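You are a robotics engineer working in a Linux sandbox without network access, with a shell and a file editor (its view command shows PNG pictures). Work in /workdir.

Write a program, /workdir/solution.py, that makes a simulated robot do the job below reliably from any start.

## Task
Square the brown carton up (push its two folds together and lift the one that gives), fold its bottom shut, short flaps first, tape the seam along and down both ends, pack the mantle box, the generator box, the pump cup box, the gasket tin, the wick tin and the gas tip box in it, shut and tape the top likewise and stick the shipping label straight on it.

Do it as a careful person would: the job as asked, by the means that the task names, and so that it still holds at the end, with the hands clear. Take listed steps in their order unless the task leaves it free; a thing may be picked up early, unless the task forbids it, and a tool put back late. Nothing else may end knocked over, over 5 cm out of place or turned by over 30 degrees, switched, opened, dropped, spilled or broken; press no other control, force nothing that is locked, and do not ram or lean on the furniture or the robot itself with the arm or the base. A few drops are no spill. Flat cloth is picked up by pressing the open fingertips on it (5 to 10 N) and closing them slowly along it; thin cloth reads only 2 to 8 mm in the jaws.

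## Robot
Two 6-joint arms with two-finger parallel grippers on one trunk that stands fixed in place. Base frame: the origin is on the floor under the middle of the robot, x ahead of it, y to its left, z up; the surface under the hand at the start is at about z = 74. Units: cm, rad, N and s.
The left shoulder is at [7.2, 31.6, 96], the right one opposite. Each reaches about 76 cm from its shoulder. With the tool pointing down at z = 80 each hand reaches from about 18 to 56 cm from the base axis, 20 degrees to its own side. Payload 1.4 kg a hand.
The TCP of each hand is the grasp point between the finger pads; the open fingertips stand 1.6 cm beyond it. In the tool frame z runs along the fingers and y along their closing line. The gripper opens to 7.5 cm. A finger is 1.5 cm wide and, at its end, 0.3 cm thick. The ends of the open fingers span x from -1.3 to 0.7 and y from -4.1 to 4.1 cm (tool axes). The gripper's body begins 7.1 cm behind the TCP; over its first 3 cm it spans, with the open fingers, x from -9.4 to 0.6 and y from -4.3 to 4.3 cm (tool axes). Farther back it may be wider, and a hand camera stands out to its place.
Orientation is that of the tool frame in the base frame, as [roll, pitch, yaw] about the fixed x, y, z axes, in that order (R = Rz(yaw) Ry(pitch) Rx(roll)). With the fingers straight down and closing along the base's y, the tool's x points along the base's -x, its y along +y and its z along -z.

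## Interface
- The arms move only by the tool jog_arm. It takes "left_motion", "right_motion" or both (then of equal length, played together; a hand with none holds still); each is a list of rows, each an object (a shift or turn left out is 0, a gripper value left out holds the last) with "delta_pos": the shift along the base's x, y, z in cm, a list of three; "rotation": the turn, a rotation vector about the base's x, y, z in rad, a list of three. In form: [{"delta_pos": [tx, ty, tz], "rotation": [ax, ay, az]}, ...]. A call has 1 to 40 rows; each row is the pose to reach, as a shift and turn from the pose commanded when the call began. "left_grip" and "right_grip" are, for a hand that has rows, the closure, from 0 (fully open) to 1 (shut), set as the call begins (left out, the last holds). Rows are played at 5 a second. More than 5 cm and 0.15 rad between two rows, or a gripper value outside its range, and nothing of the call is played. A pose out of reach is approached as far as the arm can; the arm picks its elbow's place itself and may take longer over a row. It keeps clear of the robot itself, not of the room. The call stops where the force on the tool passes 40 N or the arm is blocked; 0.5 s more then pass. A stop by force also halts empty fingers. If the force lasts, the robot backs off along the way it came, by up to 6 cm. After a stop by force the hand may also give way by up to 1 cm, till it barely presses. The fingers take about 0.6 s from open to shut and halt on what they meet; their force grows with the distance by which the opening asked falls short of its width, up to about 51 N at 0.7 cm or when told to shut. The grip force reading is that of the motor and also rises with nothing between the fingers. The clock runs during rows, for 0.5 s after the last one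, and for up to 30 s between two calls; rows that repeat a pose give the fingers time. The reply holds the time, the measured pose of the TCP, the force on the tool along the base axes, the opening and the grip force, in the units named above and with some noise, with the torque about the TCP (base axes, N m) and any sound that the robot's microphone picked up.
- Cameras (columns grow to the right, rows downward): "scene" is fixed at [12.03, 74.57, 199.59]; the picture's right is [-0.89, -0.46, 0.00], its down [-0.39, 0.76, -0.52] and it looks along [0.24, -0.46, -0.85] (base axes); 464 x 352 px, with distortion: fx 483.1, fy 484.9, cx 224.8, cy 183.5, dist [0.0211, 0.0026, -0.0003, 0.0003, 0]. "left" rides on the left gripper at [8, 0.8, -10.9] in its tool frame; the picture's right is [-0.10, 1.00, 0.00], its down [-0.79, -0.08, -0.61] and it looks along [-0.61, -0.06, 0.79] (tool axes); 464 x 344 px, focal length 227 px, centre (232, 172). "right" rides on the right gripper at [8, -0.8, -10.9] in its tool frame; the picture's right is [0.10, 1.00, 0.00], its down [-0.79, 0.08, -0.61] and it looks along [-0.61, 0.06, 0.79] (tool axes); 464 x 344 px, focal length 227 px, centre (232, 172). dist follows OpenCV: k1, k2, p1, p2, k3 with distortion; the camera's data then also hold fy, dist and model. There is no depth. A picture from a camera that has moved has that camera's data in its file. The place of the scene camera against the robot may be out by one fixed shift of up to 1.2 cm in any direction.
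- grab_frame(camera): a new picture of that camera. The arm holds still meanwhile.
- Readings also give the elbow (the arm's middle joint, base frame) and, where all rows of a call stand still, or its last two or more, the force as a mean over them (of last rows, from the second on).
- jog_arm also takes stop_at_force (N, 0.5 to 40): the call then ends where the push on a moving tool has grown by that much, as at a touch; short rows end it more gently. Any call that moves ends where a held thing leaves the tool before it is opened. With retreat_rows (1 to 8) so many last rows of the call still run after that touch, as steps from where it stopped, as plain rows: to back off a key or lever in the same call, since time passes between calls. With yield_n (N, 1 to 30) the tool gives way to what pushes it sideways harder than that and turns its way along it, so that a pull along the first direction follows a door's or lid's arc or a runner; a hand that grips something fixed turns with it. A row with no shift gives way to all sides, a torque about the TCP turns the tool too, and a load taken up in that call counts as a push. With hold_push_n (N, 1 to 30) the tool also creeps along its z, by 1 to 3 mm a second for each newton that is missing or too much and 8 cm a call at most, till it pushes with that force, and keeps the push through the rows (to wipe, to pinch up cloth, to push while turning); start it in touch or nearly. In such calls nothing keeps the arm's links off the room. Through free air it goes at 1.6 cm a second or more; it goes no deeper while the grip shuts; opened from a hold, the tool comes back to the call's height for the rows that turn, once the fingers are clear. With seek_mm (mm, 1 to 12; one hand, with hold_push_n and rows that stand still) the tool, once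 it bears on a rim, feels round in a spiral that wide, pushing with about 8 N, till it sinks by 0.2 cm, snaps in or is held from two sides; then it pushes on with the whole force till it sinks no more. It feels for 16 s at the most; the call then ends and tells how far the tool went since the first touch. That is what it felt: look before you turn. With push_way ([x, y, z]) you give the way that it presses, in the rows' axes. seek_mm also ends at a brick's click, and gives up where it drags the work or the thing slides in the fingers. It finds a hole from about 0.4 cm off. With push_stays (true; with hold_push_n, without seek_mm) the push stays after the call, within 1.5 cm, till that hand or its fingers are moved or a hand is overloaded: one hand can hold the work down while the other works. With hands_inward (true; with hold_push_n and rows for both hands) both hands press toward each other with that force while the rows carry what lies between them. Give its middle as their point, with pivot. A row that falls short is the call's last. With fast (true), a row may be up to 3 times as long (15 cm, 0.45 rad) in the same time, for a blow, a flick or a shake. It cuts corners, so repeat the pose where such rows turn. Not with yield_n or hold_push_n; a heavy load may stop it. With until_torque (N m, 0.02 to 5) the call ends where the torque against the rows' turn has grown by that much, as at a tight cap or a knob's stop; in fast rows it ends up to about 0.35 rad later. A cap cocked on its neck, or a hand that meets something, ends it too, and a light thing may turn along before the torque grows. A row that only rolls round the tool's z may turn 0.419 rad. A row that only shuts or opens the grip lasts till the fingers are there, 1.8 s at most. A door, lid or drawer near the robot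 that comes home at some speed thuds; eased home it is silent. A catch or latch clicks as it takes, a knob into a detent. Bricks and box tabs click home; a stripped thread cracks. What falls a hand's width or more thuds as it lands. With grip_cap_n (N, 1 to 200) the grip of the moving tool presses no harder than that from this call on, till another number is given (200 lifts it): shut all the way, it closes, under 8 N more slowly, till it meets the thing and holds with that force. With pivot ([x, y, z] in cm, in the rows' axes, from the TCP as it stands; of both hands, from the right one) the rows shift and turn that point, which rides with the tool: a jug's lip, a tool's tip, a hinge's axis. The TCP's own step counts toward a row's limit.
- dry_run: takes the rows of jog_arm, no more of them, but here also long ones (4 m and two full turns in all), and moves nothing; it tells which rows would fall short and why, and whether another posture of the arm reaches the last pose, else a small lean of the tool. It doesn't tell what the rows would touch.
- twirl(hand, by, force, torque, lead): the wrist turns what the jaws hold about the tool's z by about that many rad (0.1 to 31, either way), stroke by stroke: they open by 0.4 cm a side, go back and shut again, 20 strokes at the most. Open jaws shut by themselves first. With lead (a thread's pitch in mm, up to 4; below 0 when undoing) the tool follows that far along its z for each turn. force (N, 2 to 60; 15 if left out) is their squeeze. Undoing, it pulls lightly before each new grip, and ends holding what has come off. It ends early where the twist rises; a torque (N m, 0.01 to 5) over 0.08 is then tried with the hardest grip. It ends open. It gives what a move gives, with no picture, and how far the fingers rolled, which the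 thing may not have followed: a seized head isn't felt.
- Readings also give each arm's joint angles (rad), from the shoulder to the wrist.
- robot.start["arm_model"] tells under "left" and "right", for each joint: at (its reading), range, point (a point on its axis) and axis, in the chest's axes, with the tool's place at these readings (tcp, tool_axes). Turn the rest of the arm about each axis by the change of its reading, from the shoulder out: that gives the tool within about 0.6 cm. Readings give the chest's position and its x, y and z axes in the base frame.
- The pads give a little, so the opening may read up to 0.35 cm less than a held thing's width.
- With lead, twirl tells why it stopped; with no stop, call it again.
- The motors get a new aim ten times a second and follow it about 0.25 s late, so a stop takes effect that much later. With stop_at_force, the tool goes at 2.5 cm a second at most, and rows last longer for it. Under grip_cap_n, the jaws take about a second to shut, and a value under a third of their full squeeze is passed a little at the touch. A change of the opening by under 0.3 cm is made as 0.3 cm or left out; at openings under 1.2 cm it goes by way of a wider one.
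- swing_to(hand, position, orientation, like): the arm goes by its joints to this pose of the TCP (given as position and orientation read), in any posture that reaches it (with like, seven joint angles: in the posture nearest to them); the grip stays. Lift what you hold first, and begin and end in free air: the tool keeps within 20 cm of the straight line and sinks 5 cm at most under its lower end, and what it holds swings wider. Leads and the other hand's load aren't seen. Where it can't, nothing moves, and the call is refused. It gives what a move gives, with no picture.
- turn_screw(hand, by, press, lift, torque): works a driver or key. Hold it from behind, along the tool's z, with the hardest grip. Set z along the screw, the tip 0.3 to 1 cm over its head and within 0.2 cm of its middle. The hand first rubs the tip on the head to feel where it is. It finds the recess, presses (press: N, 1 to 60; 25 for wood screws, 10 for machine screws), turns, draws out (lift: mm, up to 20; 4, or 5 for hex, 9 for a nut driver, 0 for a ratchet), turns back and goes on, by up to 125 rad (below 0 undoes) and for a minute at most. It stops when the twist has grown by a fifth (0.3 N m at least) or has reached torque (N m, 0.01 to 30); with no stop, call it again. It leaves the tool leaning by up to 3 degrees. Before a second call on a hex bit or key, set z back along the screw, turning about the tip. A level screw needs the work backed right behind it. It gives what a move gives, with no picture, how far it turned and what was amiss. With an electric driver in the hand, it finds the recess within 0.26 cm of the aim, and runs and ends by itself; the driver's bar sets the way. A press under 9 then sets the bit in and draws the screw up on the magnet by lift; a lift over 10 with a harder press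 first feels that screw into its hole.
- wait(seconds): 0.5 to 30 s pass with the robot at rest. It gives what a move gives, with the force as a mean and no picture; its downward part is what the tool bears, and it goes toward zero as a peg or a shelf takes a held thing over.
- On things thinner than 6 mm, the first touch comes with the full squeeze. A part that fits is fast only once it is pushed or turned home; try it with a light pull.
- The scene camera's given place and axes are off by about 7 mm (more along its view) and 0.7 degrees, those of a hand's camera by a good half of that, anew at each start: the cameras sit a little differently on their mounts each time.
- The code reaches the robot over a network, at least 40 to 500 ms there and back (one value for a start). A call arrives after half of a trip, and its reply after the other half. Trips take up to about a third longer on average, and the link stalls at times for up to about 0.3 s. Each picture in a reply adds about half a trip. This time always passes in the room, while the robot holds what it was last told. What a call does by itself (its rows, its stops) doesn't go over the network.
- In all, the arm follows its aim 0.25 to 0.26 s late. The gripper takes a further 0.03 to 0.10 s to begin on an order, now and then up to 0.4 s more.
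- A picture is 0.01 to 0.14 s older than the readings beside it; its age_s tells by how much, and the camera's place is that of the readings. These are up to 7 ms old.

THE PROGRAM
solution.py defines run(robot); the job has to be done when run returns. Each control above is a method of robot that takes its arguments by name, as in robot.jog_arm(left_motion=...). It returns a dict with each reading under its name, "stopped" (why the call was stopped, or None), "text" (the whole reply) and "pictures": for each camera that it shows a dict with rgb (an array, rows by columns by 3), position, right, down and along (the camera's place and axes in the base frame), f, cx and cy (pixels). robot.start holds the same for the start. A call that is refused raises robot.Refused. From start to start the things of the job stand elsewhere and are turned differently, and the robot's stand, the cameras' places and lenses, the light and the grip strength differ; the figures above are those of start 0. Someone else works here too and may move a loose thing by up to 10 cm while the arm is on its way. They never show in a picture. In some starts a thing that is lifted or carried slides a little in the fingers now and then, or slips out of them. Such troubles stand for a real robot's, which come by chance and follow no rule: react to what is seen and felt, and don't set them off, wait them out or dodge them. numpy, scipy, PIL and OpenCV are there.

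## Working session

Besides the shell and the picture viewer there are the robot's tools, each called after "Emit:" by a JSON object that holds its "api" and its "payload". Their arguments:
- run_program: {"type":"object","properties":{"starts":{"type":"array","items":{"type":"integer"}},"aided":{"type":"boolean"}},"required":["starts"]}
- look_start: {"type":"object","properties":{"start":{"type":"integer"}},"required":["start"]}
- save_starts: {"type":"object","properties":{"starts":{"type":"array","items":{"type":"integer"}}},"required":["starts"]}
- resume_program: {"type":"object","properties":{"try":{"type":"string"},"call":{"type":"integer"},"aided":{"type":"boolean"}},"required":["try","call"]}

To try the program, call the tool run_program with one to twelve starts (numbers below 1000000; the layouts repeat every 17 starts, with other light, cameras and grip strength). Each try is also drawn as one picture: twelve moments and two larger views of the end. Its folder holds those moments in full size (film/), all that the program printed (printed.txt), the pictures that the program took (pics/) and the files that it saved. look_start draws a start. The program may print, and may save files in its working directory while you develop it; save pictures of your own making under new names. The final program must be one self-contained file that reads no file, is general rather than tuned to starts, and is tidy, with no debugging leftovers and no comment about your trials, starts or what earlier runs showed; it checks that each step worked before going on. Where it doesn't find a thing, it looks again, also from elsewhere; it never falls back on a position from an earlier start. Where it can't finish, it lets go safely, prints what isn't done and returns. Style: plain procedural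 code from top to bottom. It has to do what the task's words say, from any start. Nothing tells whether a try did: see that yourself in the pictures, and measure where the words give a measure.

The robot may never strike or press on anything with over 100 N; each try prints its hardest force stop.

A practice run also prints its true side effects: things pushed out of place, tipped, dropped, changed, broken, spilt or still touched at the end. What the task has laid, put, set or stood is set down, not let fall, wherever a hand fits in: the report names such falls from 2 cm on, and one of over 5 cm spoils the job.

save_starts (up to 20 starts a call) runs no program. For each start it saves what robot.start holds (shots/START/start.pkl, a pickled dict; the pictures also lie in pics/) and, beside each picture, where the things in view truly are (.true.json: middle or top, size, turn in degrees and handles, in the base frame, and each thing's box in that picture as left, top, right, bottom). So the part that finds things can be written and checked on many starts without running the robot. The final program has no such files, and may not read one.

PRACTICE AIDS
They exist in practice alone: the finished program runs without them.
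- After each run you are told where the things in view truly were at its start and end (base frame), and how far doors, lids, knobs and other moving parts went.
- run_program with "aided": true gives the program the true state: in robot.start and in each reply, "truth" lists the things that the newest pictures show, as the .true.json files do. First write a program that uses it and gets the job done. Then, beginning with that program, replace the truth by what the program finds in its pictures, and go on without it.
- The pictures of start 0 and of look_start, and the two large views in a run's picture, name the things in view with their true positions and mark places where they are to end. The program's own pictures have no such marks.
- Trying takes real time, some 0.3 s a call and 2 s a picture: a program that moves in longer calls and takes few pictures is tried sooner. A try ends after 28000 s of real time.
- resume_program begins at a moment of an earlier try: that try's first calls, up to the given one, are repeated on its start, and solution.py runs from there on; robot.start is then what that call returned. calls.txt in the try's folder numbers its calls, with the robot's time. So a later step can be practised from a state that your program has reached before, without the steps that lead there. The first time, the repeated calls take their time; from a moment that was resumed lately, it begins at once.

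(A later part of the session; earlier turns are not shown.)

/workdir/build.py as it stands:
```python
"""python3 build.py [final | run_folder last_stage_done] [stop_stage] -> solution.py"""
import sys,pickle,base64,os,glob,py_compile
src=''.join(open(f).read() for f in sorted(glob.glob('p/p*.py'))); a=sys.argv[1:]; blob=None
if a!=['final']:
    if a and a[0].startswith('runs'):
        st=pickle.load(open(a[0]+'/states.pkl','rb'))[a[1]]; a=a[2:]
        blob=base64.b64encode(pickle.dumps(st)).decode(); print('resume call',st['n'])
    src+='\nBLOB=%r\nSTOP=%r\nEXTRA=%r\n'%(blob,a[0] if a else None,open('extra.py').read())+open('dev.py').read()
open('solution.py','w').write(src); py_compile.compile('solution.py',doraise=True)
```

```bash
cd /workdir; cat p/p1_geometry.py p/p2_motion.py
```

```text
"""Set up a flat carton, tape its bottom, pack the order, tape its top and label it.

Lengths are in cm, forces in N, angles in degrees (joint angles in rad). A pose is a point and a matrix whose
columns are the tool's axes; a waypoint is a pose, optionally with the force that the hand is to exert there.
"""
import math
import re

import cv2
import numpy as np

X, Y, Z = np.eye(3)
ZERO = np.zeros(3)
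SIDE = {'left': 1.0, 'right': -1.0}
TABLE = 74.0
BOARD = 75.2                      # top of the two boards
HALF_LENGTH, HALF_WIDTH, HEIGHT = 11.0, 7.5, 10.1      # inside of the carton
FLAP, CARD = 7.5, 0.35


class Trouble(Exception):
    """A step did not work."""


# ---------------------------------------------------------------- geometry

def vec(*values):
    return np.array(values, float)


def unit(v):
    return v / np.linalg.norm(v)


def level(v):
    return v * (1, 1, 0)


def sin(degrees):
    return math.sin(math.radians(degrees))


def cos(degrees):
    return math.cos(math.radians(degrees))


def cross(a, b):
    return vec(a[1] * b[2] - a[2] * b[1], a[2] * b[0] - a[0] * b[2], a[0] * b[1] - a[1] * b[0])


def rotation(vector):
    return cv2.Rodrigues(np.asarray(vector, float))[0]


def turn(axis, degrees):
    return rotation(unit(axis) * math.radians(degrees))


def between(A, B):
    """Rotation vector that takes the axes A to the axes B."""
    return cv2.Rodrigues(B @ A.T)[0].ravel()


def tool(z, x):
    """Axes with the given z, and with x as near to the given one as can be."""
    z = unit(z)
    x = unit(x - z * (x @ z))
    return np.array([x, cross(z, x), z]).T


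def tilted(toward, degrees):
    """Straight down, leant toward a level direction."""
    return toward * sin(degrees) - Z * cos(degrees)


def direction(degrees):
    return vec(cos(degrees), sin(degrees), 0)


def heading(v):
    return math.degrees(math.atan2(v[1], v[0]))


def wrapped(angle, period=360):
    return (angle + period / 2) % period - period / 2


# ---------------------------------------------------------------- the arms

LOW = vec(-2.58, -1.536, 0.27, -1.536, 0.035, -2.06)
HIGH = vec(3.02, 2.06, 3.054, 1.536, 3.107, 2.06)
UPPER_ARM, FOREARM, FOREARM_ANGLE = 26.4, math.hypot(24.5, 6), math.atan2(6, 24.5)
FLANGE = np.array([-Z, Y, X]).T
STIFFNESS = vec(80, 80, 80, 10, 10, 10)                      # of the motors, N m / rad
FRICTION = vec(4.5, 13, 9, 5, 5, 7) / 1000                   # lag that it causes, rad
FLEX = np.radians([0.06, 0.06, 0.05, 0.25, 0.75, 0.65])      # give behind the encoders, rad / N m
PLAY = np.radians([0, 0.06, 0.02, 0.16, 0.15, 0.06])
LINK_WEIGHTS = vec(14.4, 9.6, 4.6, 3.9, 7.4)
HAND_CAPSULES = np.array([[4.01, -6.49, -3.39, -8.55, 5.74, -0.46, 0.21], [-4.43, 0.57, -7.07, -2.34, 0.46, -16.74, 0.73],
                          [3.52, 1.25, -8.02, 11.33, 0.02, -11.65, 0.6], [-6, -10.24, -11.95, -0.4, 7.65, -9.77, 0.85],
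                          [1.47, -1.59, 7.25, -6.7, -4.31, -4.29, 0.54], [-10.36, -5.82, -10.33, -13.29, 4.26, -13.87, 0.59]])

joint_error = {hand: np.zeros(6) for hand in SIDE}           # true angle less its reading, found by calibrate()
base_error = {hand: ZERO for hand in SIDE}                   # shift of the whole arm, likewise
mount_error = {hand: np.zeros(6) for hand in SIDE}           # shift and turn of the hand's camera, likewise


def shoulder(hand):
    return vec(6, 30 * SIDE[hand], 96) + base_error[hand]


def outward(hand, p):
    return unit(level(p - shoulder(hand)))


def forward(hand, q):
    """TCP, tool axes, and a point on and the axis of each joint."""
    s = SIDE[hand]
    chain = [(shoulder(hand), -s * Z, q[0]), (2 * X, Y, q[1]), (UPPER_ARM * Z, Y, q[2] - math.pi / 2),
             (vec(24.5, 0, 6), Y, q[3]), (7.4 * X, s * Z, q[4] - math.pi / 2), (ZERO, -s * X, q[5])]
    p, R, points, axes = ZERO, np.eye(3), [], []
    for offset, axis, angle in chain:
        p = p + R @ offset
        points.append(p)
        axes.append(R @ axis)
        R = R @ rotation(axis * angle)
    return p + R @ vec(16.63, 0, -4.4), R @ FLANGE, np.array(points), np.array(axes)


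def inverse(hand, p, R):
    """Joint angles for a pose; the elbow's goes on below its limit where the pose is too far."""
    s = SIDE[hand]
    d = p - 16.63 * R[:, 2] - 4.4 * R[:, 0] - shoulder(hand)
    swing = math.atan2(d[1], d[0])
    M = rotation(-swing * Z) @ R @ FLANGE.T
    pitch = math.atan2(-M[2, 0], M[0, 0])
    r, z = math.hypot(d[0], d[1]) - 2 - 7.4 * math.cos(pitch), d[2] + 7.4 * math.sin(pitch)
    c = (r * r + z * z - UPPER_ARM ** 2 - FOREARM ** 2) / (2 * UPPER_ARM * FOREARM)
    bend = math.acos(max(c, -1)) if c < 1 else 3 * (1 - c)
    lift = math.atan2(r, z) - math.atan2(FOREARM * math.sin(bend), UPPER_ARM + FOREARM * math.cos(bend))
    elbow = bend + FOREARM_ANGLE
    return vec(-s * swing, lift, elbow, wrapped(pitch - lift - elbow + math.pi / 2, 2 * math.pi),
               math.pi / 2 + s * math.asin(min(1, max(-1, M[1, 0]))), -s * math.atan2(-M[1, 2], M[1, 1]))


def jacobian(hand, q):
    """Joint torques per unit of force (N) and torque (N m) at the TCP."""
    p, _, points, axes = forward(hand, q)
    return np.hstack([np.cross(axes, p - points) / 100, axes])


def own_weight(hand, q):
    """Joint torques from the arm's weight."""
    p, R, points, axes = forward(hand, q)
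    centres = np.vstack([(points[1:4] + points[2:5]) / 2, points[4], p + R @ vec(-3.5, 0, -10)])
    moments = (centres - points[:, None]) * (np.triu(np.ones((6, 5)), -1) * LINK_WEIGHTS)[..., None]
    return (axes * np.cross(moments.sum(1), -Z)).sum(1) / 100


def give(torques):
    return FLEX * torques + PLAY * np.tanh(torques / 0.05)


def stand_room(hand, q):
    """How far the camera and the wrist stay off the robot's stand and the upper arm, beyond what the controller insists on."""
    p, R, points, _ = forward(hand, q)
    camera, upper_arm = p + R @ vec(8, 0, -10.9), unit(points[2] - points[1])
    along = np.clip((camera - points[1]) @ upper_arm, 0, UPPER_ARM)
    parts = np.vstack([camera, points[3:5]]) - base_error[hand]
    return min(np.linalg.norm(camera - points[1] - along * upper_arm) - np.interp(along, (5, 8), (7.6, 6.7)),
               *(np.hypot(np.maximum(parts[:, 0] - 14.7, 0), np.maximum(parts[:, 2] - 85, 0)) - (4.3, 6.3, 5.4)))


def margin(hand, p, R, *_):
    """How far a pose stays inside the joints' ranges and off the robot's stand, in rad or tens of cm."""
    q = inverse(hand, p, R)
    read = q - joint_error[hand]
    joints = np.minimum(np.minimum(q, read) - LOW, HIGH - np.maximum(q, read))
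    joints[2] *= 0.25 if joints[2] > 0 else 1
    return min(joints.min(), stand_room(hand, read) / 10)


def lean(hand, p, R, wanted=0.09):
    """The axes R, leant away from the shoulder by as little as it takes to reach p."""
    axis, options = cross(outward(hand, p), Z), []
    for angle in range(0, 62, 2):
        room = margin(hand, p, turn(axis, angle) @ R)
        options.append((min(room, wanted) - 0.0015 * angle, angle))
        if room > wanted:
            break
    return turn(axis, max(options)[1]) @ R


def clearance(poses):
    """Room between the two arms, at commanded poses, beyond what the controller insists on."""
    parts = []
    for hand, (p, R, *_) in poses.items():
        p, joints = p - base_error[hand], forward(hand, inverse(hand, p, R))[2] - base_error[hand]
        mirror = vec(1, SIDE[hand], 1)
        parts.append((np.vstack([p + HAND_CAPSULES[:, :3] * mirror @ R.T, joints[1:4]]),
                      np.vstack([p + HAND_CAPSULES[:, 3:6] * mirror @ R.T, joints[2:5]]),
                      np.r_[HAND_CAPSULES[:, 6], 5.72, 4.06, 2.71]))
    (a, b, r1), (c, d, r2) = parts
    u, v, w = (b - a)[:, None], d - c, a[:, None] - c
    uu, uv, vv, uw, vw = ((m * n).sum(-1) for m, n in ((u, u), (u, v), (v, v), (u, w), (v, w)))
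    s = np.clip((uv * vw - vv * uw) / (uu * vv - uv * uv + 1e-9), 0, 1)
    t = np.clip((uv * s + vw) / vv, 0, 1)
    s = np.clip((uv * t - uw) / uu, 0, 1)
    return (np.linalg.norm(w + s[..., None] * u - t[..., None] * v, axis=-1) - r1[:, None] - r2).min()


# ---------------------------------------------------------------- moving

OPEN = 7.5
MOST_LAG = 7.0                    # farther behind its command than this, an arm soon counts as blocked
TIP = vec(-0.3, 0, 1.55)          # end of the shut fingers, in the tool's axes
link = {}                         # the robot and its newest reply
heard = []                        # sounds that the robot has reported
command, aim = {}, {}             # per hand: the pose last commanded, and the true waypoint that it was to bring about
lag, bias = {}, {}                # per hand: joint angles added to commands against friction and what else is missed
load = {hand: (0, ZERO, ZERO) for hand in SIDE}              # weight held, its centre, and the point that does the pushing
borne = {hand: 0.0 for hand in SIDE}                         # as much of that weight as the hand has taken up


def readings(hand):
    return np.delete(link['reply'][hand + '_joint angles'], 2)


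def width(hand):
    return link['reply'][hand + '_gripper_width']


def torques(hand, q, R, force):
    """What the joints give to exert a force and bear the load."""
    _, centre, tip = load[hand]
    weight = borne[hand] * Z
    return jacobian(hand, q) @ np.r_[force + weight, (cross(R @ centre, weight) + cross(R @ tip, force)) / 100]


def strain(hand):
    """Joint torques as the motors' lag behind their command shows them."""
    behind = inverse(hand, *command[hand]) - readings(hand)
    return STIFFNESS * (behind - np.clip(behind, -0.7 * FRICTION, 0.7 * FRICTION))


def pose(hand):
    """Where the hand truly is."""
    q = readings(hand)
    return forward(hand, q + joint_error[hand] + give(own_weight(hand, q) - strain(hand)))[:2]


def effort(hand):
    """The force that the hand exerts."""
    q = readings(hand)
    R = forward(hand, q)[1]
    idle = torques(hand, q, R, ZERO)
    J = np.array([torques(hand, q, R, axis) - idle for axis in np.eye(3)]).T
    doubt = STIFFNESS * FRICTION
    return np.linalg.lstsq(J / doubt[:, None], (strain(hand) - idle) / doubt, rcond=None)[0]


def restart(hand):
    """Take the hand's present pose as its command, as the robot does after a stop."""
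    command[hand] = forward(hand, readings(hand))[:2]
    aim[hand] = pose(hand) + (ZERO,)
    lag[hand], bias[hand], borne[hand] = np.zeros(6), np.zeros(6), 0.0


def blend(a, b, part):
    """The pose or waypoint that lies a part of the way from a to b."""
    return (a[0] + part * (b[0] - a[0]), rotation(part * between(a[1], b[1])) @ a[1],
            *[f + part * (g - f) for f, g in zip(a[2:], b[2:])])


def divide(start, goals, shift, angle):
    """Steps from start through the goals (each a pose or waypoint per hand), none longer than given."""
    steps = []
    for goal in goals:
        count = math.ceil(max(1e-6, *[max(np.linalg.norm(b[0] - a[0]) / shift, np.linalg.norm(between(a[1], b[1])) / angle,
                                          *[np.linalg.norm(g - f) / 1.8 for f, g in zip(a[2:], b[2:])])
                                      for a, b in ((start[hand], goal[hand]) for hand in goal)]))
        steps += [{hand: blend(start[hand], goal[hand], k / count) for hand in goal} for k in range(1, count + 1)]
        start = goal
    return steps


def command_for(hand, waypoint):
    """The pose to command next so that the soft arm truly comes to the waypoint."""
    p, R, force = waypoint
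    q = inverse(hand, p, R)
    lag[hand] = np.clip(lag[hand] + 4 * (q - inverse(hand, *aim[hand][:2])), -FRICTION, FRICTION)
    borne[hand] += np.clip(load[hand][0] - borne[hand], -0.7, 0.7)
    aim[hand] = waypoint
    given = torques(hand, q, R, force)
    given *= MOST_LAG / max(MOST_LAG, 100 * np.linalg.norm(jacobian(hand, q)[:, :3].T @ (given / STIFFNESS)))
    q = q - joint_error[hand] - give(own_weight(hand, q) - given) + given / STIFFNESS + lag[hand] + bias[hand]
    return forward(hand, np.clip(q, LOW + 0.005, HIGH - 0.005))[:2]


def realign(hand):
    """After rows that fell short, make the robot's command the one on record again."""
    p, R = command[hand]
    angles = [math.atan2(R[2, 1], R[2, 2]), -math.asin(R[2, 0]), math.atan2(R[1, 0], R[0, 0])]
    try:
        link['reply'] = link['robot'].swing_to(hand=hand, position=(p - base_error[hand]).tolist(), orientation=angles,
                                               like=list(link['reply'][hand + '_joint angles']))
    except link['robot'].Refused:
        restart(hand)


def play(poses, jaws, options):
    """Have the robot go through the poses. Tells whether it got to their end, or nearly."""
    hands, missed = list(poses[0]), 0
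    while poses and missed < 2.5:
        call = dict(options, **{hand + '_grip': float(1 - opening / OPEN) for hand, opening in jaws.items()})
        for hand in hands:
            p, R = command[hand]
            call[hand + '_motion'] = [{'delta_pos': (one[hand][0] - p).tolist(), 'rotation': between(R, one[hand][1]).tolist()}
                                      for one in poses[:40]]
        reply = link['reply'] = link['robot'].jog_arm(**call)
        heard.extend(re.findall(r'\w+', reply['text'].partition('heard:')[2].partition('\n')[0]))
        if reply['stopped']:
            for hand in SIDE:
                restart(hand)
            return False
        short = re.search(r'row (\d+): .*short by ([\d.]+) cm', reply['text'])
        played = int(short[1]) if short else min(len(poses), 40)
        missed += 0.2 + float(short[2]) if short else 0
        command.update(poses[played - 1])
        poses = poses[played:]
    for hand in hands if missed else ():
        if missed >= 2.5:
            restart(hand)
        realign(hand)
    return missed < 2.5


def move(paths, step=2.6, angle=0.08, jaws=None, hold=0, **options):
    """Take one hand or both through as many waypoints each. Tells whether they got through without a stop."""
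    goals = [{hand: (*w, ZERO)[:3] for hand, w in zip(paths, ways)} for ways in zip(*paths.values())]
    steps = divide(aim, goals, step, angle)
    if min(margin(hand, *w) for one in steps for hand, w in one.items()) < -0.15:
        raise Trouble('a pose is out of reach')
    poses = [{hand: command_for(hand, w) for hand, w in one.items()} for one in steps + steps[-1:] * hold]
    return play(divide(command, poses, 4.8, 0.145), jaws or {}, options)


def go(hand, *waypoints, jaws=None, **options):
    return move({hand: waypoints}, jaws=None if jaws is None else {hand: jaws}, **options)


def grip(hand, opening, hold=3, **options):
    return go(hand, aim[hand], jaws=opening, hold=hold, **options)


def settle(hand, tolerance=0.12):
    """In free air, correct what the hand has fallen short of its aim."""
    for _ in range(2):
        p, R = pose(hand)
        if np.linalg.norm(p - aim[hand][0]) < tolerance:
            return
        miss = inverse(hand, *aim[hand][:2]) - inverse(hand, p, R)
        push = np.where(np.abs(miss) > 0.002, np.sign(miss) * FRICTION, lag[hand])
        bias[hand] = bias[hand] + np.where(push * lag[hand] > 0, miss, 0)
        lag[hand] = push
        go(hand, aim[hand], hold=1)


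def tipped(p, R, force=ZERO):
    """The waypoint that puts the fingertips, or the middle between them, at p."""
    return p - R @ TIP, R, force


def leaning(hand, p, R, force=ZERO):
    """The same, with the axes leant as far as reaching there takes."""
    return tipped(p, lean(hand, p - R @ TIP, R), force)


def both(*stages, **options):
    """Move both hands; each stage is a function that gives a hand's waypoint."""
    return move({hand: [stage(hand) for stage in stages] for hand in SIDE}, **options)


def by_joints(hand, *poses, count=6):
    """Waypoints from the first of the poses through the others, evenly spaced in the joints."""
    angles = [inverse(hand, *one[:2]) for one in poses]
    return [forward(hand, a + (b - a) * k / count)[:2] for a, b in zip(angles, angles[1:]) for k in range(1, count + 1)]


def parked(hand):
    return vec(32, 28 * SIDE[hand], 103), tool(vec(0.35, -0.2 * SIDE[hand], -1), -X)


def swing(goals, **options):
    """Move hands quickly by their joints; goals holds as many poses for each."""
    return move({hand: by_joints(hand, aim[hand], *poses) for hand, poses in goals.items()}, step=3.5, angle=0.12, **options)
```

```bash
cd /workdir; python3 build.py; cat p/p6_job.py p/p7_fold.py | head -c 29000
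```

```text
# ---------------------------------------------------------------- looking round

SURVEY = np.array([[0.89, -0.22, 1.59, 1.32, 2.13, -0.49], [0.68, -0.19, 1.93, 1.4, 2.36, -1.0],
                   [1.0, -0.06, 2.47, 1.24, 2.45, -0.47], [0.62, 0.11, 2.37, -0.23, 2.34, -1.66],
                   [0.08, 0.66, 0.88, 1.41, 1.03, -0.98], [0.34, 0.55, 0.97, 1.18, 1.64, 0.56],
                   [0.08, 0.74, 0.95, 1.42, 0.82, 1.33], [-0.22, 0.34, 1.34, 1.13, 1.52, 1.49],
                   [0.08, 0.56, 1.49, 0.59, 0.85, 1.43], [0.06, -0.27, 2.52, 0.27, 1.02, 1.28],
                   [-0.53, -0.58, 2.1, 1.18, 0.96, 0.71], [-0.38, -0.31, 1.56, 1.35, 1.28, 0.3]])
known = {}                        # where things were seen last, or are expected: x, y, heading and more


def survey():
    """Look round with both hands, calibrate the arms on these views and find everything; if need be, again from elsewhere."""
    views = []
    for change in (0, 0.1, -0.1):
        for q in SURVEY:
            swing({hand: [forward(hand, q + change * vec(0.5, -0.5, 0, -0.5, 1, -2))[:2]] for hand in SIDE},
                  jaws=dict.fromkeys(SIDE, OPEN), hold=3)
            views = views[-31:] + [look(hand) for hand in SIDE]
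        try:
            calibrate(views)
            balance(views)
            return take_stock(views)
        except Trouble as trouble:
            last_trouble = trouble
    raise last_trouble


def take_stock(views):
    def note(name, found, least=0.25):
        if found[1] < least:
            raise Trouble('the %s is not to be seen' % name)
        known[name] = found[0]

    coloured = [name for name in ORDER if ORDER[name][0] in HUES]
    for name in coloured:
        note(name, find_item(name, views, GRID[..., 1] > 0), least_score(name))
    middle = np.median([known[name] for name in coloured], axis=0)
    note('order board', find_board(ORDER_BOARD, views, within(middle, 9), range(0, 180, 4)))
    for name in ORDER.keys() - coloured:
        note(name, find_item(name, views, inside(ORDER_BOARD, known['order board'])), least_score(name))
    note('gun', find_gun(views, GRID[..., 1] < 0))
    note('label', find_label(views, within(known['gun'][:2] - (14, 10), 16)))
    note('tool board', find_board(TOOL_BOARD, views, within(known['label'][:2] + (0.5, 8.5), 4), known['label'][2] + np.arange(-6, 7, 2)))
    known['sheet'] = sheet_foot(views)
    known['table edge'] = known['tool board'][0] - 19.5
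    note('flat carton', find_flat(views, room_map() > 0))


def room_map():
    """How far each cell between the boards is from them."""
    between_boards = (GRID[..., 1] > known['tool board'][1]) & (GRID[..., 1] < known['order board'][1])
    free = between_boards & ~inside(ORDER_BOARD, known['order board']) & ~inside(TOOL_BOARD, known['tool board'])
    return CELL * (cv2.distanceTransform(free.astype(np.uint8), cv2.DIST_L2, 5) - cv2.distanceTransform(1 - free.astype(np.uint8), cv2.DIST_L2, 5))


def free_place(outline, wish, room=1.5):
    """The place beside the wished one where an outline has so much room between the boards, or the most."""
    rim = np.vstack([np.linspace(a, b, 40) for a, b in zip(outline, np.roll(outline, 1, 0))]) @ turn(Z, wish[2]).T
    shifts = np.arange(-20, 20, 0.25)
    cells = (rim[:, :2] + wish[:2] + shifts[:, None, None] * Y[:2] - GRID[0, 0, :2]) / CELL
    rooms = sample(room_map(), cells[..., ::-1]).min(1)
    return wish + shifts[np.argmax(np.minimum(rooms, room) - 0.01 * np.abs(shifts))] * Y


def frame(place, z=0):
    """Middle, forward axis and left axis of something that lies level."""
    return vec(place[0], place[1], z), direction(place[2]), direction(place[2] + 90)


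# ---------------------------------------------------------------- squaring the carton

def see_flat():
    for offset in (vec(-14, 19, 33), vec(-20, 14, 38), vec(-8, 22, 30)):
        views = watch(frame(known['flat carton'], TABLE)[0], offset=offset)
        place, score = fit(placed(FLAT_CARTON), known['flat carton'], [1.5, 1.5, 4], views, 'tan')
        if score < 0.33:
            place, score = find_flat(views, room_map() > 0)
        if score > 0.33:
            known['flat carton'] = vec(place[0], place[1], wrapped(place[2]))
            return known['flat carton']
    raise Trouble('the flat carton is not to be seen')


def drag_flat(start, goal):
    """Press a finger of each hand on the flat carton and slide it, keeping off the boards."""
    mean = (start[2] + goal[2]) / 2
    apart = min(13, 10.3 / max(0.1, abs(sin(mean))))
    way = [start] + [free_place(FLAT, place) for place in np.linspace(start, goal, 7)[1:-1]] + [goal]

    def spot(hand, place):
        return frame(place, 75)[0] + turn(Z, place[2] - mean) @ vec(0, apart * SIDE[hand], 0)

    def press(place, up=0, force=0, drag=0):
        def waypoint(hand):
            p, along = spot(hand, place) + up * Z, unit(spot(hand, goal) - spot(hand, start))
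            return leaning(hand, p, tool(tilted(outward(hand, p), 10), -X), drag * along - force * Z)
        return waypoint

    swing({hand: [press(start, 5)(hand)] for hand in SIDE}, jaws=dict.fromkeys(SIDE, 0))
    both(press(start, 1.2), step=1)
    both(press(start), press(start, 0, 7), step=0.4)
    both(*[press(place, 0, 7, 3) for place in way], step=0.9, hold=2)
    both(press(goal), press(goal, 6), step=1.5)


def lay_out():
    """Bring the flat carton to where both hands can work on it. Large turns are made in steps, near the table's edge."""
    for _ in range(12):
        place = see_flat()
        if abs(place[2]) > 35:
            x = max(39, known['table edge'] + 11)
            goal = free_place(FLAT, vec(x, place[1], place[2] - (35 if abs(place[0] - x) < 3 else 10) * np.sign(place[2])))
        else:
            goal = free_place(FLAT, vec(min(51, known['sheet'] - 13.3), place[1], 0))
        if (np.abs(place - goal) < (1.5, 2, 5)).all():
            return
        drag_flat(place, goal)
        known['flat carton'] = goal
    raise Trouble('the flat carton does not slide into place')


def on_flap(ahead, left, pitch):
    """Axes for jaws that take the flat carton's near flap by its faces."""
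    return tool(tilted(ahead, 90 - pitch) * cos(12) + left * sin(12), -left)


def hook_flap():
    """Get a finger of the right hand under the upper layer's long flap while the left holds the carton, and grip it."""
    for _ in range(4):
        middle, ahead, left = frame(known['flat carton'], TABLE)
        R = on_flap(ahead, left, 33)

        def finger(along, up, force=ZERO, R=R, opening=OPEN):
            return tipped(middle - 6.5 * left + along * ahead + up * Z + (opening / 2 + 0.3) * R[:, 1] * np.sign(R[2, 1]), R, force)

        def pin(aside, up, force=0):
            return leaning('left', middle + (aside - 0.5) * left + 2.5 * ahead + up * Z, tool(0.45 * ahead - 0.9 * left - Z, -ahead), -force * Z)

        swing({'left': [pin(12, 10)], 'right': [finger(-13, 9)]}, jaws={'left': 0, 'right': OPEN})
        move({'left': [pin(0, 3)], 'right': [finger(-14, 2.5)]}, step=1.5)
        move({'left': [pin(0, 0.8), pin(0, 0.8, 12)], 'right': [finger(-14, 0.5), finger(-14, -0.9)]}, step=0.35, hold=1)
        floor = pose('right')[0][2] - finger(0, 0)[0][2]
        go('right', finger(-14, floor + 0.6), finger(-13, floor + 0.15), finger(-11, floor + 0.25), step=0.4)
        edge = (pose('right')[0] - finger(0, 0)[0]) @ ahead
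        go('right', finger(edge + 0.1, floor + 1.4, ahead + Z), finger(edge + 3, floor + 0.9, 4 * ahead + Z), step=0.4)
        depth = (pose('right')[0] - finger(0, 0)[0]) @ ahead
        go('right', finger(depth, floor + 0.7), step=0.4)
        go('left', pin(0, 0.8), pin(0, 4), pin(12, 10), step=2)
        go('right', finger(depth + 1.2, floor + 7.5, R=on_flap(ahead, left, 29), opening=0.4), jaws=0, step=1, hold=4)
        if 0.12 < width('right') < 0.45:
            return
        go('right', finger(depth, floor + 1.5), finger(-14.5, 1.5), finger(-14, 9), jaws=OPEN, step=0.8)
        lay_out()
    raise Trouble('the flap of the flat carton cannot be gripped')


def square_up():
    """Press the two folds toward each other and raise the upper layer, on past square because the card springs back."""
    _, ahead, left = frame(known['flat carton'])
    far = level(pose('right')[0]) + TABLE * Z + 24.7 * left + 23.5 * ahead            # where the left fold meets the table
    shift = far[1] - free_place(rectangle(25, 22), vec(far[0] - 12.5, min(far[1], 8) - 11, 0))[1] - 11

    def opened(angle, push=0, gap=0, up=0):
        pitch, bend = np.interp(angle, [15, 75], [24, 0]), np.interp(angle, [30, 75, 100, 130], [0, 12, 10, 13])
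        along, normal = np.array([ahead, Z]) @ turn(left, pitch).T
        fold = far - 12.9 * along - np.interp(angle, [30, 90], [0, shift]) * left + CARD * normal
        held = fold - (15 * cos(angle) + 9.5) * left - 12 * along + (15 * sin(angle) + 0.4 + 7 * sin(bend)) * normal
        stop = fold - 2 * along
        force = push * unit(held - stop + np.interp(angle, [0, 40], [4, 0]) * normal)
        R = tool(0.4 * ahead - np.interp(angle, [40, 100], [0.05, 0.8]) * left - Z, -ahead)
        tip = stop + (0.6 + gap) * left + R[:, 2] * min(stop[2] - 74.5, 3) / -R[2, 2]
        twist = turn(ahead, np.interp(angle, [2, 15, 40, 65], [0, 6, 6, 0]))
        return {'left': tipped(tip + up * Z, R, force),
                'right': (held, twist @ on_flap(ahead, left, pitch + bend), -force - np.interp(angle, [70, 100], [0, 7]) * Z)}.get

    swing({'left': [opened(2, gap=3.5, up=7)('left')], 'right': [opened(2)('right')]})
    go('left', opened(2, gap=3)('left'), step=1.5)
    go('left', opened(2)('left'), step=0.6)
    both(opened(2, 6), step=0.6)
    both(*[opened(angle, push) for angle, push in ((15, 7), (30, 8), (50, 8), (65, 7), (80, 6), (100, 4))], step=0.7, hold=2)
    both(opened(100, gap=5, up=4), opened(110, gap=12, up=10), opened(128, gap=17, up=18), step=1, hold=2)
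    go('right', opened(110)('right'), opened(90)('right')[:2], step=1.2)
    if width('right') < 0.12:
        raise Trouble('the carton slipped from the fingers')


def stand_up():
    """Hang the squared carton from its flap, turn it lengthwise and set it down bottom up."""
    def held(pitch, yaw):
        return turn(Z, -yaw) @ turn(Y, pitch) @ on_flap(X, Y, 0)

    known['carton'], known['rim'] = np.r_[folding_place(), 0, 0, 0, 0, -5], BOTTOM_UP
    middle, ahead, left = frame(known['carton'], 99.2)
    p, end, R = aim['right'][0], middle + ahead - 8.4 * left, held(96, 90 - known['carton'][2])
    go('right', (p + 7 * Z, held(25, 0)), (vec(39, p[1], 106), held(60, 0)), (vec(35, p[1] - 3, 105), held(76, 35)),
       (vec(38, end[1], 105), R), (end + 3 * Z, lean('right', end + 3 * Z, R, 0.04)), step=1.5, angle=0.07)
    go('right', (end, R), step=0.5, hold=2)
    grip('right', 3)
    go('right', (end + vec(-3, 0, 6), turn(Y, -10) @ R))
    see_carton((2, 2, 4, 10, 4, 4, 4, 6))


# ---------------------------------------------------------------- folding the flaps

FAR, NEAR, LEFT, RIGHT = range(4)
BOTTOM_UP, UPRIGHT = 91.65, 84.3          # height of the upper creases


def see_carton(spread=(1.5, 1.5, 5, 1.5, 3, 3, 3, 3), hands=SIDE):
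    """Look where the standing carton is and how its flaps stand."""
    model, views = open_carton(known['rim']), []
    for offset in (vec(-15, 24, 26), vec(-22, 20, 32), vec(-6, 27, 28)):
        views += watch(frame(known['carton'], known['rim'])[0], hands, offset)
        place, score = fit(model, known['carton'], spread, views, 'tan', 24)
        if score < 0.2:
            starts = [known['carton'] + np.r_[x, y, np.zeros(6)] for x in (-7, 0, 7) for y in (-7, 0, 7)]
            rough = best_fit(model, starts, np.maximum(spread, (3, 3, 10, 0, 0, 0, 0, 0)), views, 'tan', 20)[0]
            place, score = best_fit(model, [place, rough], spread, views, 'tan', 24)
        if score > 0.165:
            known['carton'] = place
            return views
    raise Trouble('the carton is not to be seen')


def see_flap(side, expected):
    """Look how far a flap that was just worked on stands folded."""
    def evidence(angle):
        corners, faces = open_carton(known['rim'])(np.where(np.arange(8) == 4 + side, angle, known['carton']))
        face = faces[4 + side]
        spots = spots_along(corners, list(zip(face[1:], face[2:] + face[:1])), 48)
        return support(corners[None], faces, spots, views, 'tan', 2)[0] + 0.06 * (angle > expected - 12)

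    before, known['carton'][4 + side] = known['carton'][4 + side], expected
    views = see_carton()
    known['carton'][4 + side] = max(np.arange(before, min(expected + 32, 96), 3), key=evidence)


def folding_place():
    """Near where the carton will be taped, with its near wall on the table."""
    ahead = max(0, known['table edge'] - 30)
    return free_place(rectangle(25, 17), vec(41.5 + ahead, -6 + ahead, 6), 1)


def off_place(place, tolerance):
    """Whether the carton stands too far from a place."""
    return (np.abs(known['carton'][:3] - place) > tolerance).any()


def hinge(side, place=None):
    """The middle of a flap's crease, and the outward normal of the wall under it."""
    place = known['carton'] if place is None else place
    middle, ahead, left = frame(place, known['rim'])
    across, sign = direction(place[2] + 90 + place[3]), 1 if side in (FAR, LEFT) else -1
    if side in (FAR, NEAR):
        return middle + sign * (HALF_LENGTH + CARD / 2) * ahead - CARD * Z, sign * cross(across, Z)
    return middle + sign * (HALF_WIDTH + CARD / 2) * across, sign * left


def on_arc(side, angle, radius, off=0):
    """A point on a flap that is folded by the angle, or so far off its outer face."""
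    crease, out = hinge(side)
    return crease + radius * (Z * cos(angle) - out * sin(angle)) + off * (out * cos(angle) + Z * sin(angle))


def lead(sides, places):
    """Take the carton by upright flaps, one for each hand, and lead it through the places."""
    def edge(hand, place, up=0):
        crease, out = hinge(sides[hand], place)
        along = cross(out, Z) * (1 if sides[hand] == LEFT else -1)
        back = 3 if sides[hand] == NEAR else 0
        p = crease + (6.4 + up) * Z - (back + 0.5 * up) * along
        options = [(p, tool(tilted(along, pitch), -along)) for pitch in range(20 + 3 * back, 56, 3)]
        return max(options, key=lambda option: min(margin(hand, *option), 0.08))

    start = known['carton']
    swing({hand: [edge(hand, start, 6) if hand in sides else parked(hand)] for hand in SIDE}, jaws=dict.fromkeys(sides, 5))
    move({hand: [edge(hand, start)] for hand in sides}, step=0.8)
    move({hand: [edge(hand, start)] for hand in sides}, jaws=dict.fromkeys(sides, 0), hold=4, grip_cap_n=200)
    if all(width(hand) > 0.12 for hand in sides):
        move({hand: [edge(hand, place, 0.3) for place in places] for hand in sides}, step=0.7, angle=0.04, hold=2)
        known['carton'] = np.r_[places[-1], start[4:]]
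    move({hand: [edge(hand, known['carton'])] for hand in sides}, jaws=dict.fromkeys(sides, 3), hold=3)
    move({hand: [edge(hand, known['carton'], 6)] for hand in sides})
    see_carton((1.2, 1.2, 4, 2 * len(sides) - 1, 4, 4, 5, 5))


def carry_to(place):
    lead({'left': LEFT} if known['carton'][1] + place[1] > -4 else {'right': RIGHT}, [np.r_[place, known['carton'][3]]])


def true_up():
    """Work the walls to and fro till they stay square."""
    for _ in range(4):
        if abs(known['carton'][3]) < 4:
            return
        past = -13 * np.sign(known['carton'][3])
        lead({'left': NEAR, 'right': RIGHT}, [np.r_[folding_place(), shear] for shear in (past, 0)])
    raise Trouble('the carton does not stay square')


def brace(hand, side, gap=0, up=0, force=0, place=None):
    """Fingertips against a wall, just under its crease."""
    crease, out = hinge(side, place)
    own = direction(heading(out) + 90) * np.sign(direction(heading(out) + 90)[1]) * SIDE[hand]
    if side == FAR:
        R, normal = tool(out - 0.28 * own - Z, -out), unit(out + Z)
        return leaning(hand, crease - 1.5 * own + 2.1 * R[:, 2] + (0.8 + gap) * normal + up * Z, R, -0.8 * force * normal)
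    if side == NEAR:
        R, p = tool(-1.1 * out - 0.2 * own - Z, own), crease + (0.4 + gap) * out + (up - 1) * Z
    else:
        R, p = tool(-(1.5 if known['rim'] == BOTTOM_UP else 1.2) * out + 0.05 * up * X - Z, -Z), crease + (0.4 + gap) * out + (up - 1.8) * Z
    return leaning(hand, p + 0.4 * up * SIDE[hand] * Y, R, -force * out)


def slide_to(place):
    """Clamp the long walls and slide the carton."""
    def clamp(where, gap=0, up=0, force=0):
        return lambda hand: brace(hand, LEFT if hand == 'left' else RIGHT, gap, up, force, where)

    start, goal = known['carton'], np.r_[place, known['carton'][3:]]
    swing({hand: [clamp(start, 2.5, 11)(hand)] for hand in SIDE}, jaws=dict.fromkeys(SIDE, 6))
    both(clamp(start, 2.5), step=2)
    both(clamp(start), clamp(start, 0, 0, 4), clamp(goal, 0, 0, 4), clamp(goal), step=0.5, angle=0.03, hold=2)
    both(clamp(goal, 2.5), clamp(goal, 2.5, 11))
    known['carton'] = goal
    see_carton()


def fold_far_flap():
    """The left hand bears on the flap's edge and then on its face, while the right backs the near wall."""
    _, ahead, left = frame(known['carton'])

    def pull(angle):
        return np.interp(angle, [30, 50, 70, 90], [0, 2.4, 1.6, 0])

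    def finger(angle, up=0, share=1):
        z = unit(np.interp(angle, [0, 40, 90], [0.95, 0.9, 0.35]) * ahead - 0.45 * left - Z)
        R, force = tool(z, left), -share * (np.interp(angle, [0, 10, 30, 60, 90, 110], [7, 8, 6, 4.5, 5.5, 7]) * Z + pull(angle) * ahead)
        if angle <= 40:
            return on_arc(FAR, angle, FLAP) + z + 0.4 * R[:, 1] * np.sign(R[2, 1]) + up * Z, R, force
        return leaning('left', on_arc(FAR, angle, np.interp(angle, [80, 120], [5.7, 5]), 0.4) + up * Z, R, force)

    swing({'right': [brace('right', NEAR, 3, 11)], 'left': [finger(0, 5, 0)]}, jaws=dict.fromkeys(SIDE, 0))
    move({'right': [brace('right', NEAR, 2.5), brace('right', NEAR)], 'left': [finger(0, 4, 0), finger(0, 3, 0)]}, step=1.3)
    angles = range(0, 121, 10)
    move({'left': [finger(0, 0, 0)] + [finger(angle) for angle in angles],
          'right': [brace('right', NEAR, force=0.8 * pull(angle)) for angle in (0, *angles)]}, step=0.6, hold=2)
    move({'left': [finger(100, 0, 0.4), finger(90, 0, 0), finger(80, 4, 0), finger(60, 9, 0)],
          'right': [brace('right', NEAR, gap, up) for gap, up in ((1, 0), (2, 0), (4, 5), (4, 11))]}, step=1.5)


def fold_flap(side):
    """One hand pushes the flap over while the other backs the opposite wall."""
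    long = side != NEAR
    hand, other = ('left', 'right') if side == LEFT else ('right', 'left')
    crease, out = hinge(side)
    if long:                       # a level finger keeps its hold on the flap, so that the carton cannot tip
        way, camera = direction(-76 * SIDE[hand]), 0.6 * X - Z
        strokes = [(-0.5, 5, 82, 1, 0), (0.8, 5, 82, 7.5, 3.5), (2.5, 4.9, 80, 7, 4), (4, 4.3, 68, 4.5, 4.5), (4.9, 2.6, 52, 1.5, 5.5),
                   (5.2, -0.4, 36, 0, 6.5)]
    else:
        way, camera = unit(0.4 * Y - out), out
        strokes = [(-0.5, 6.2, 57, 1, 0), (0.8, 6.2, 57, 5.5, 0.3), (2.8, 5.5, 54, 5, 1.3), (4.3, 4.4, 50, 3.4, 2.6), (5, 2.6, 45, 1.1, 4.1),
                   (5.2, 0.4, 38, 0, 4.9)]

    def finger(inward, up, pitch, push=0, press=0):
        return leaning(hand, crease - inward * out + up * Z, tool(tilted(way, pitch), camera), -push * out - press * Z)

    def backing(gap, up=0, push=0):
        return brace(other, side ^ 1, gap, up, 0.9 * push)

    swing({hand: [finger(-4, 11, 55)], other: [backing(2.5, 11)]}, jaws={hand: 0, other: 6 if long else 0})
    move({hand: [finger(-3, *strokes[0][1:3])], other: [backing(2.5)]}, step=2)
    move({hand: [finger(*stroke) for stroke in strokes],
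          other: [backing(gap, 0, stroke[3]) for stroke, gap in zip(strokes, (0, 0, 0, 0, 1, 2))]}, step=0.6, angle=0.05, hold=2)
    move({hand: [finger(5, 2, 40), finger(2.5, 5.5, 45), finger(-1, 11, 45)], other: [backing(2.5, up) for up in (0, 2, 11)]}, step=1.5)


def crease_flap(side):
    """Pinch a folded short flap against its own wall, so that it springs back no higher than level."""
    crease, out = hinge(side)
    left = frame(known['carton'])[2]

    def jaws(depth, inward, force=0):
        p, R, _ = leaning('right', crease - 3.6 * left - depth * Z, tool(-Z - 0.06 * left, -left))
        slant = max(depth, 0) * (R[:, 2] @ out) / -R[2, 2]
        return p + (0.7 * slant - inward) * out, R, -force * Z

    swing({'right': [jaws(-11, 1.3)], 'left': [parked('left')]}, jaws={'right': 5.2})
    go('right', jaws(-5, 1.3))
    for depth, inward, opening in ((-1.2, 1.3, 5.2), (-1.2, 1.1, 6.4), (2.4, 1.1, 6.4), (2.4, 1.1, 4.4), (4.9, 1.2, 4.4), (4.9, 0.8, 2)):
        go('right', jaws(depth, inward, 2.5), jaws=opening, step=0.6, hold=2)
    for depth, opening in ((4.6, 4.6), (3.4, 5.6), (1.8, 6.6), (-2, OPEN)):
        go('right', aim['right'][:2], jaws(depth, 1.3), jaws=opening, step=0.4)
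    go('right', jaws(-11, 1.3))


def fold_flaps():
    """Short flaps first. Each step is chosen from how the flaps are seen to stand."""
    for _ in range(16):
        angles = known['carton'][4:]
        untouched = max(angles[LEFT], angles[RIGHT]) < 20
        creased = min(angles[FAR], angles[NEAR]) >= 79
        wanted = taping_place() - (1.1, 0, 0.5) if creased else folding_place()      # the long flaps push it on a little
        if untouched and off_place(wanted, (1.2, 1.5, 3) if creased else (3, 3, 9)):
            carry_to(wanted)
            continue
        for side, least, expected, work in ((FAR, 40, 70, lambda _: fold_far_flap()), (NEAR, 35, 50, fold_flap),
                                            (NEAR, 79 * untouched, 88, crease_flap), (FAR, 79 * untouched, 88, crease_flap),
                                            (LEFT, 38, 50, fold_flap), (RIGHT, 38, 50, fold_flap)):
            if angles[side] < least:
                work(side)
                see_flap(side, expected)
                break
        else:
            return
    raise Trouble('the flaps do not fold')
```

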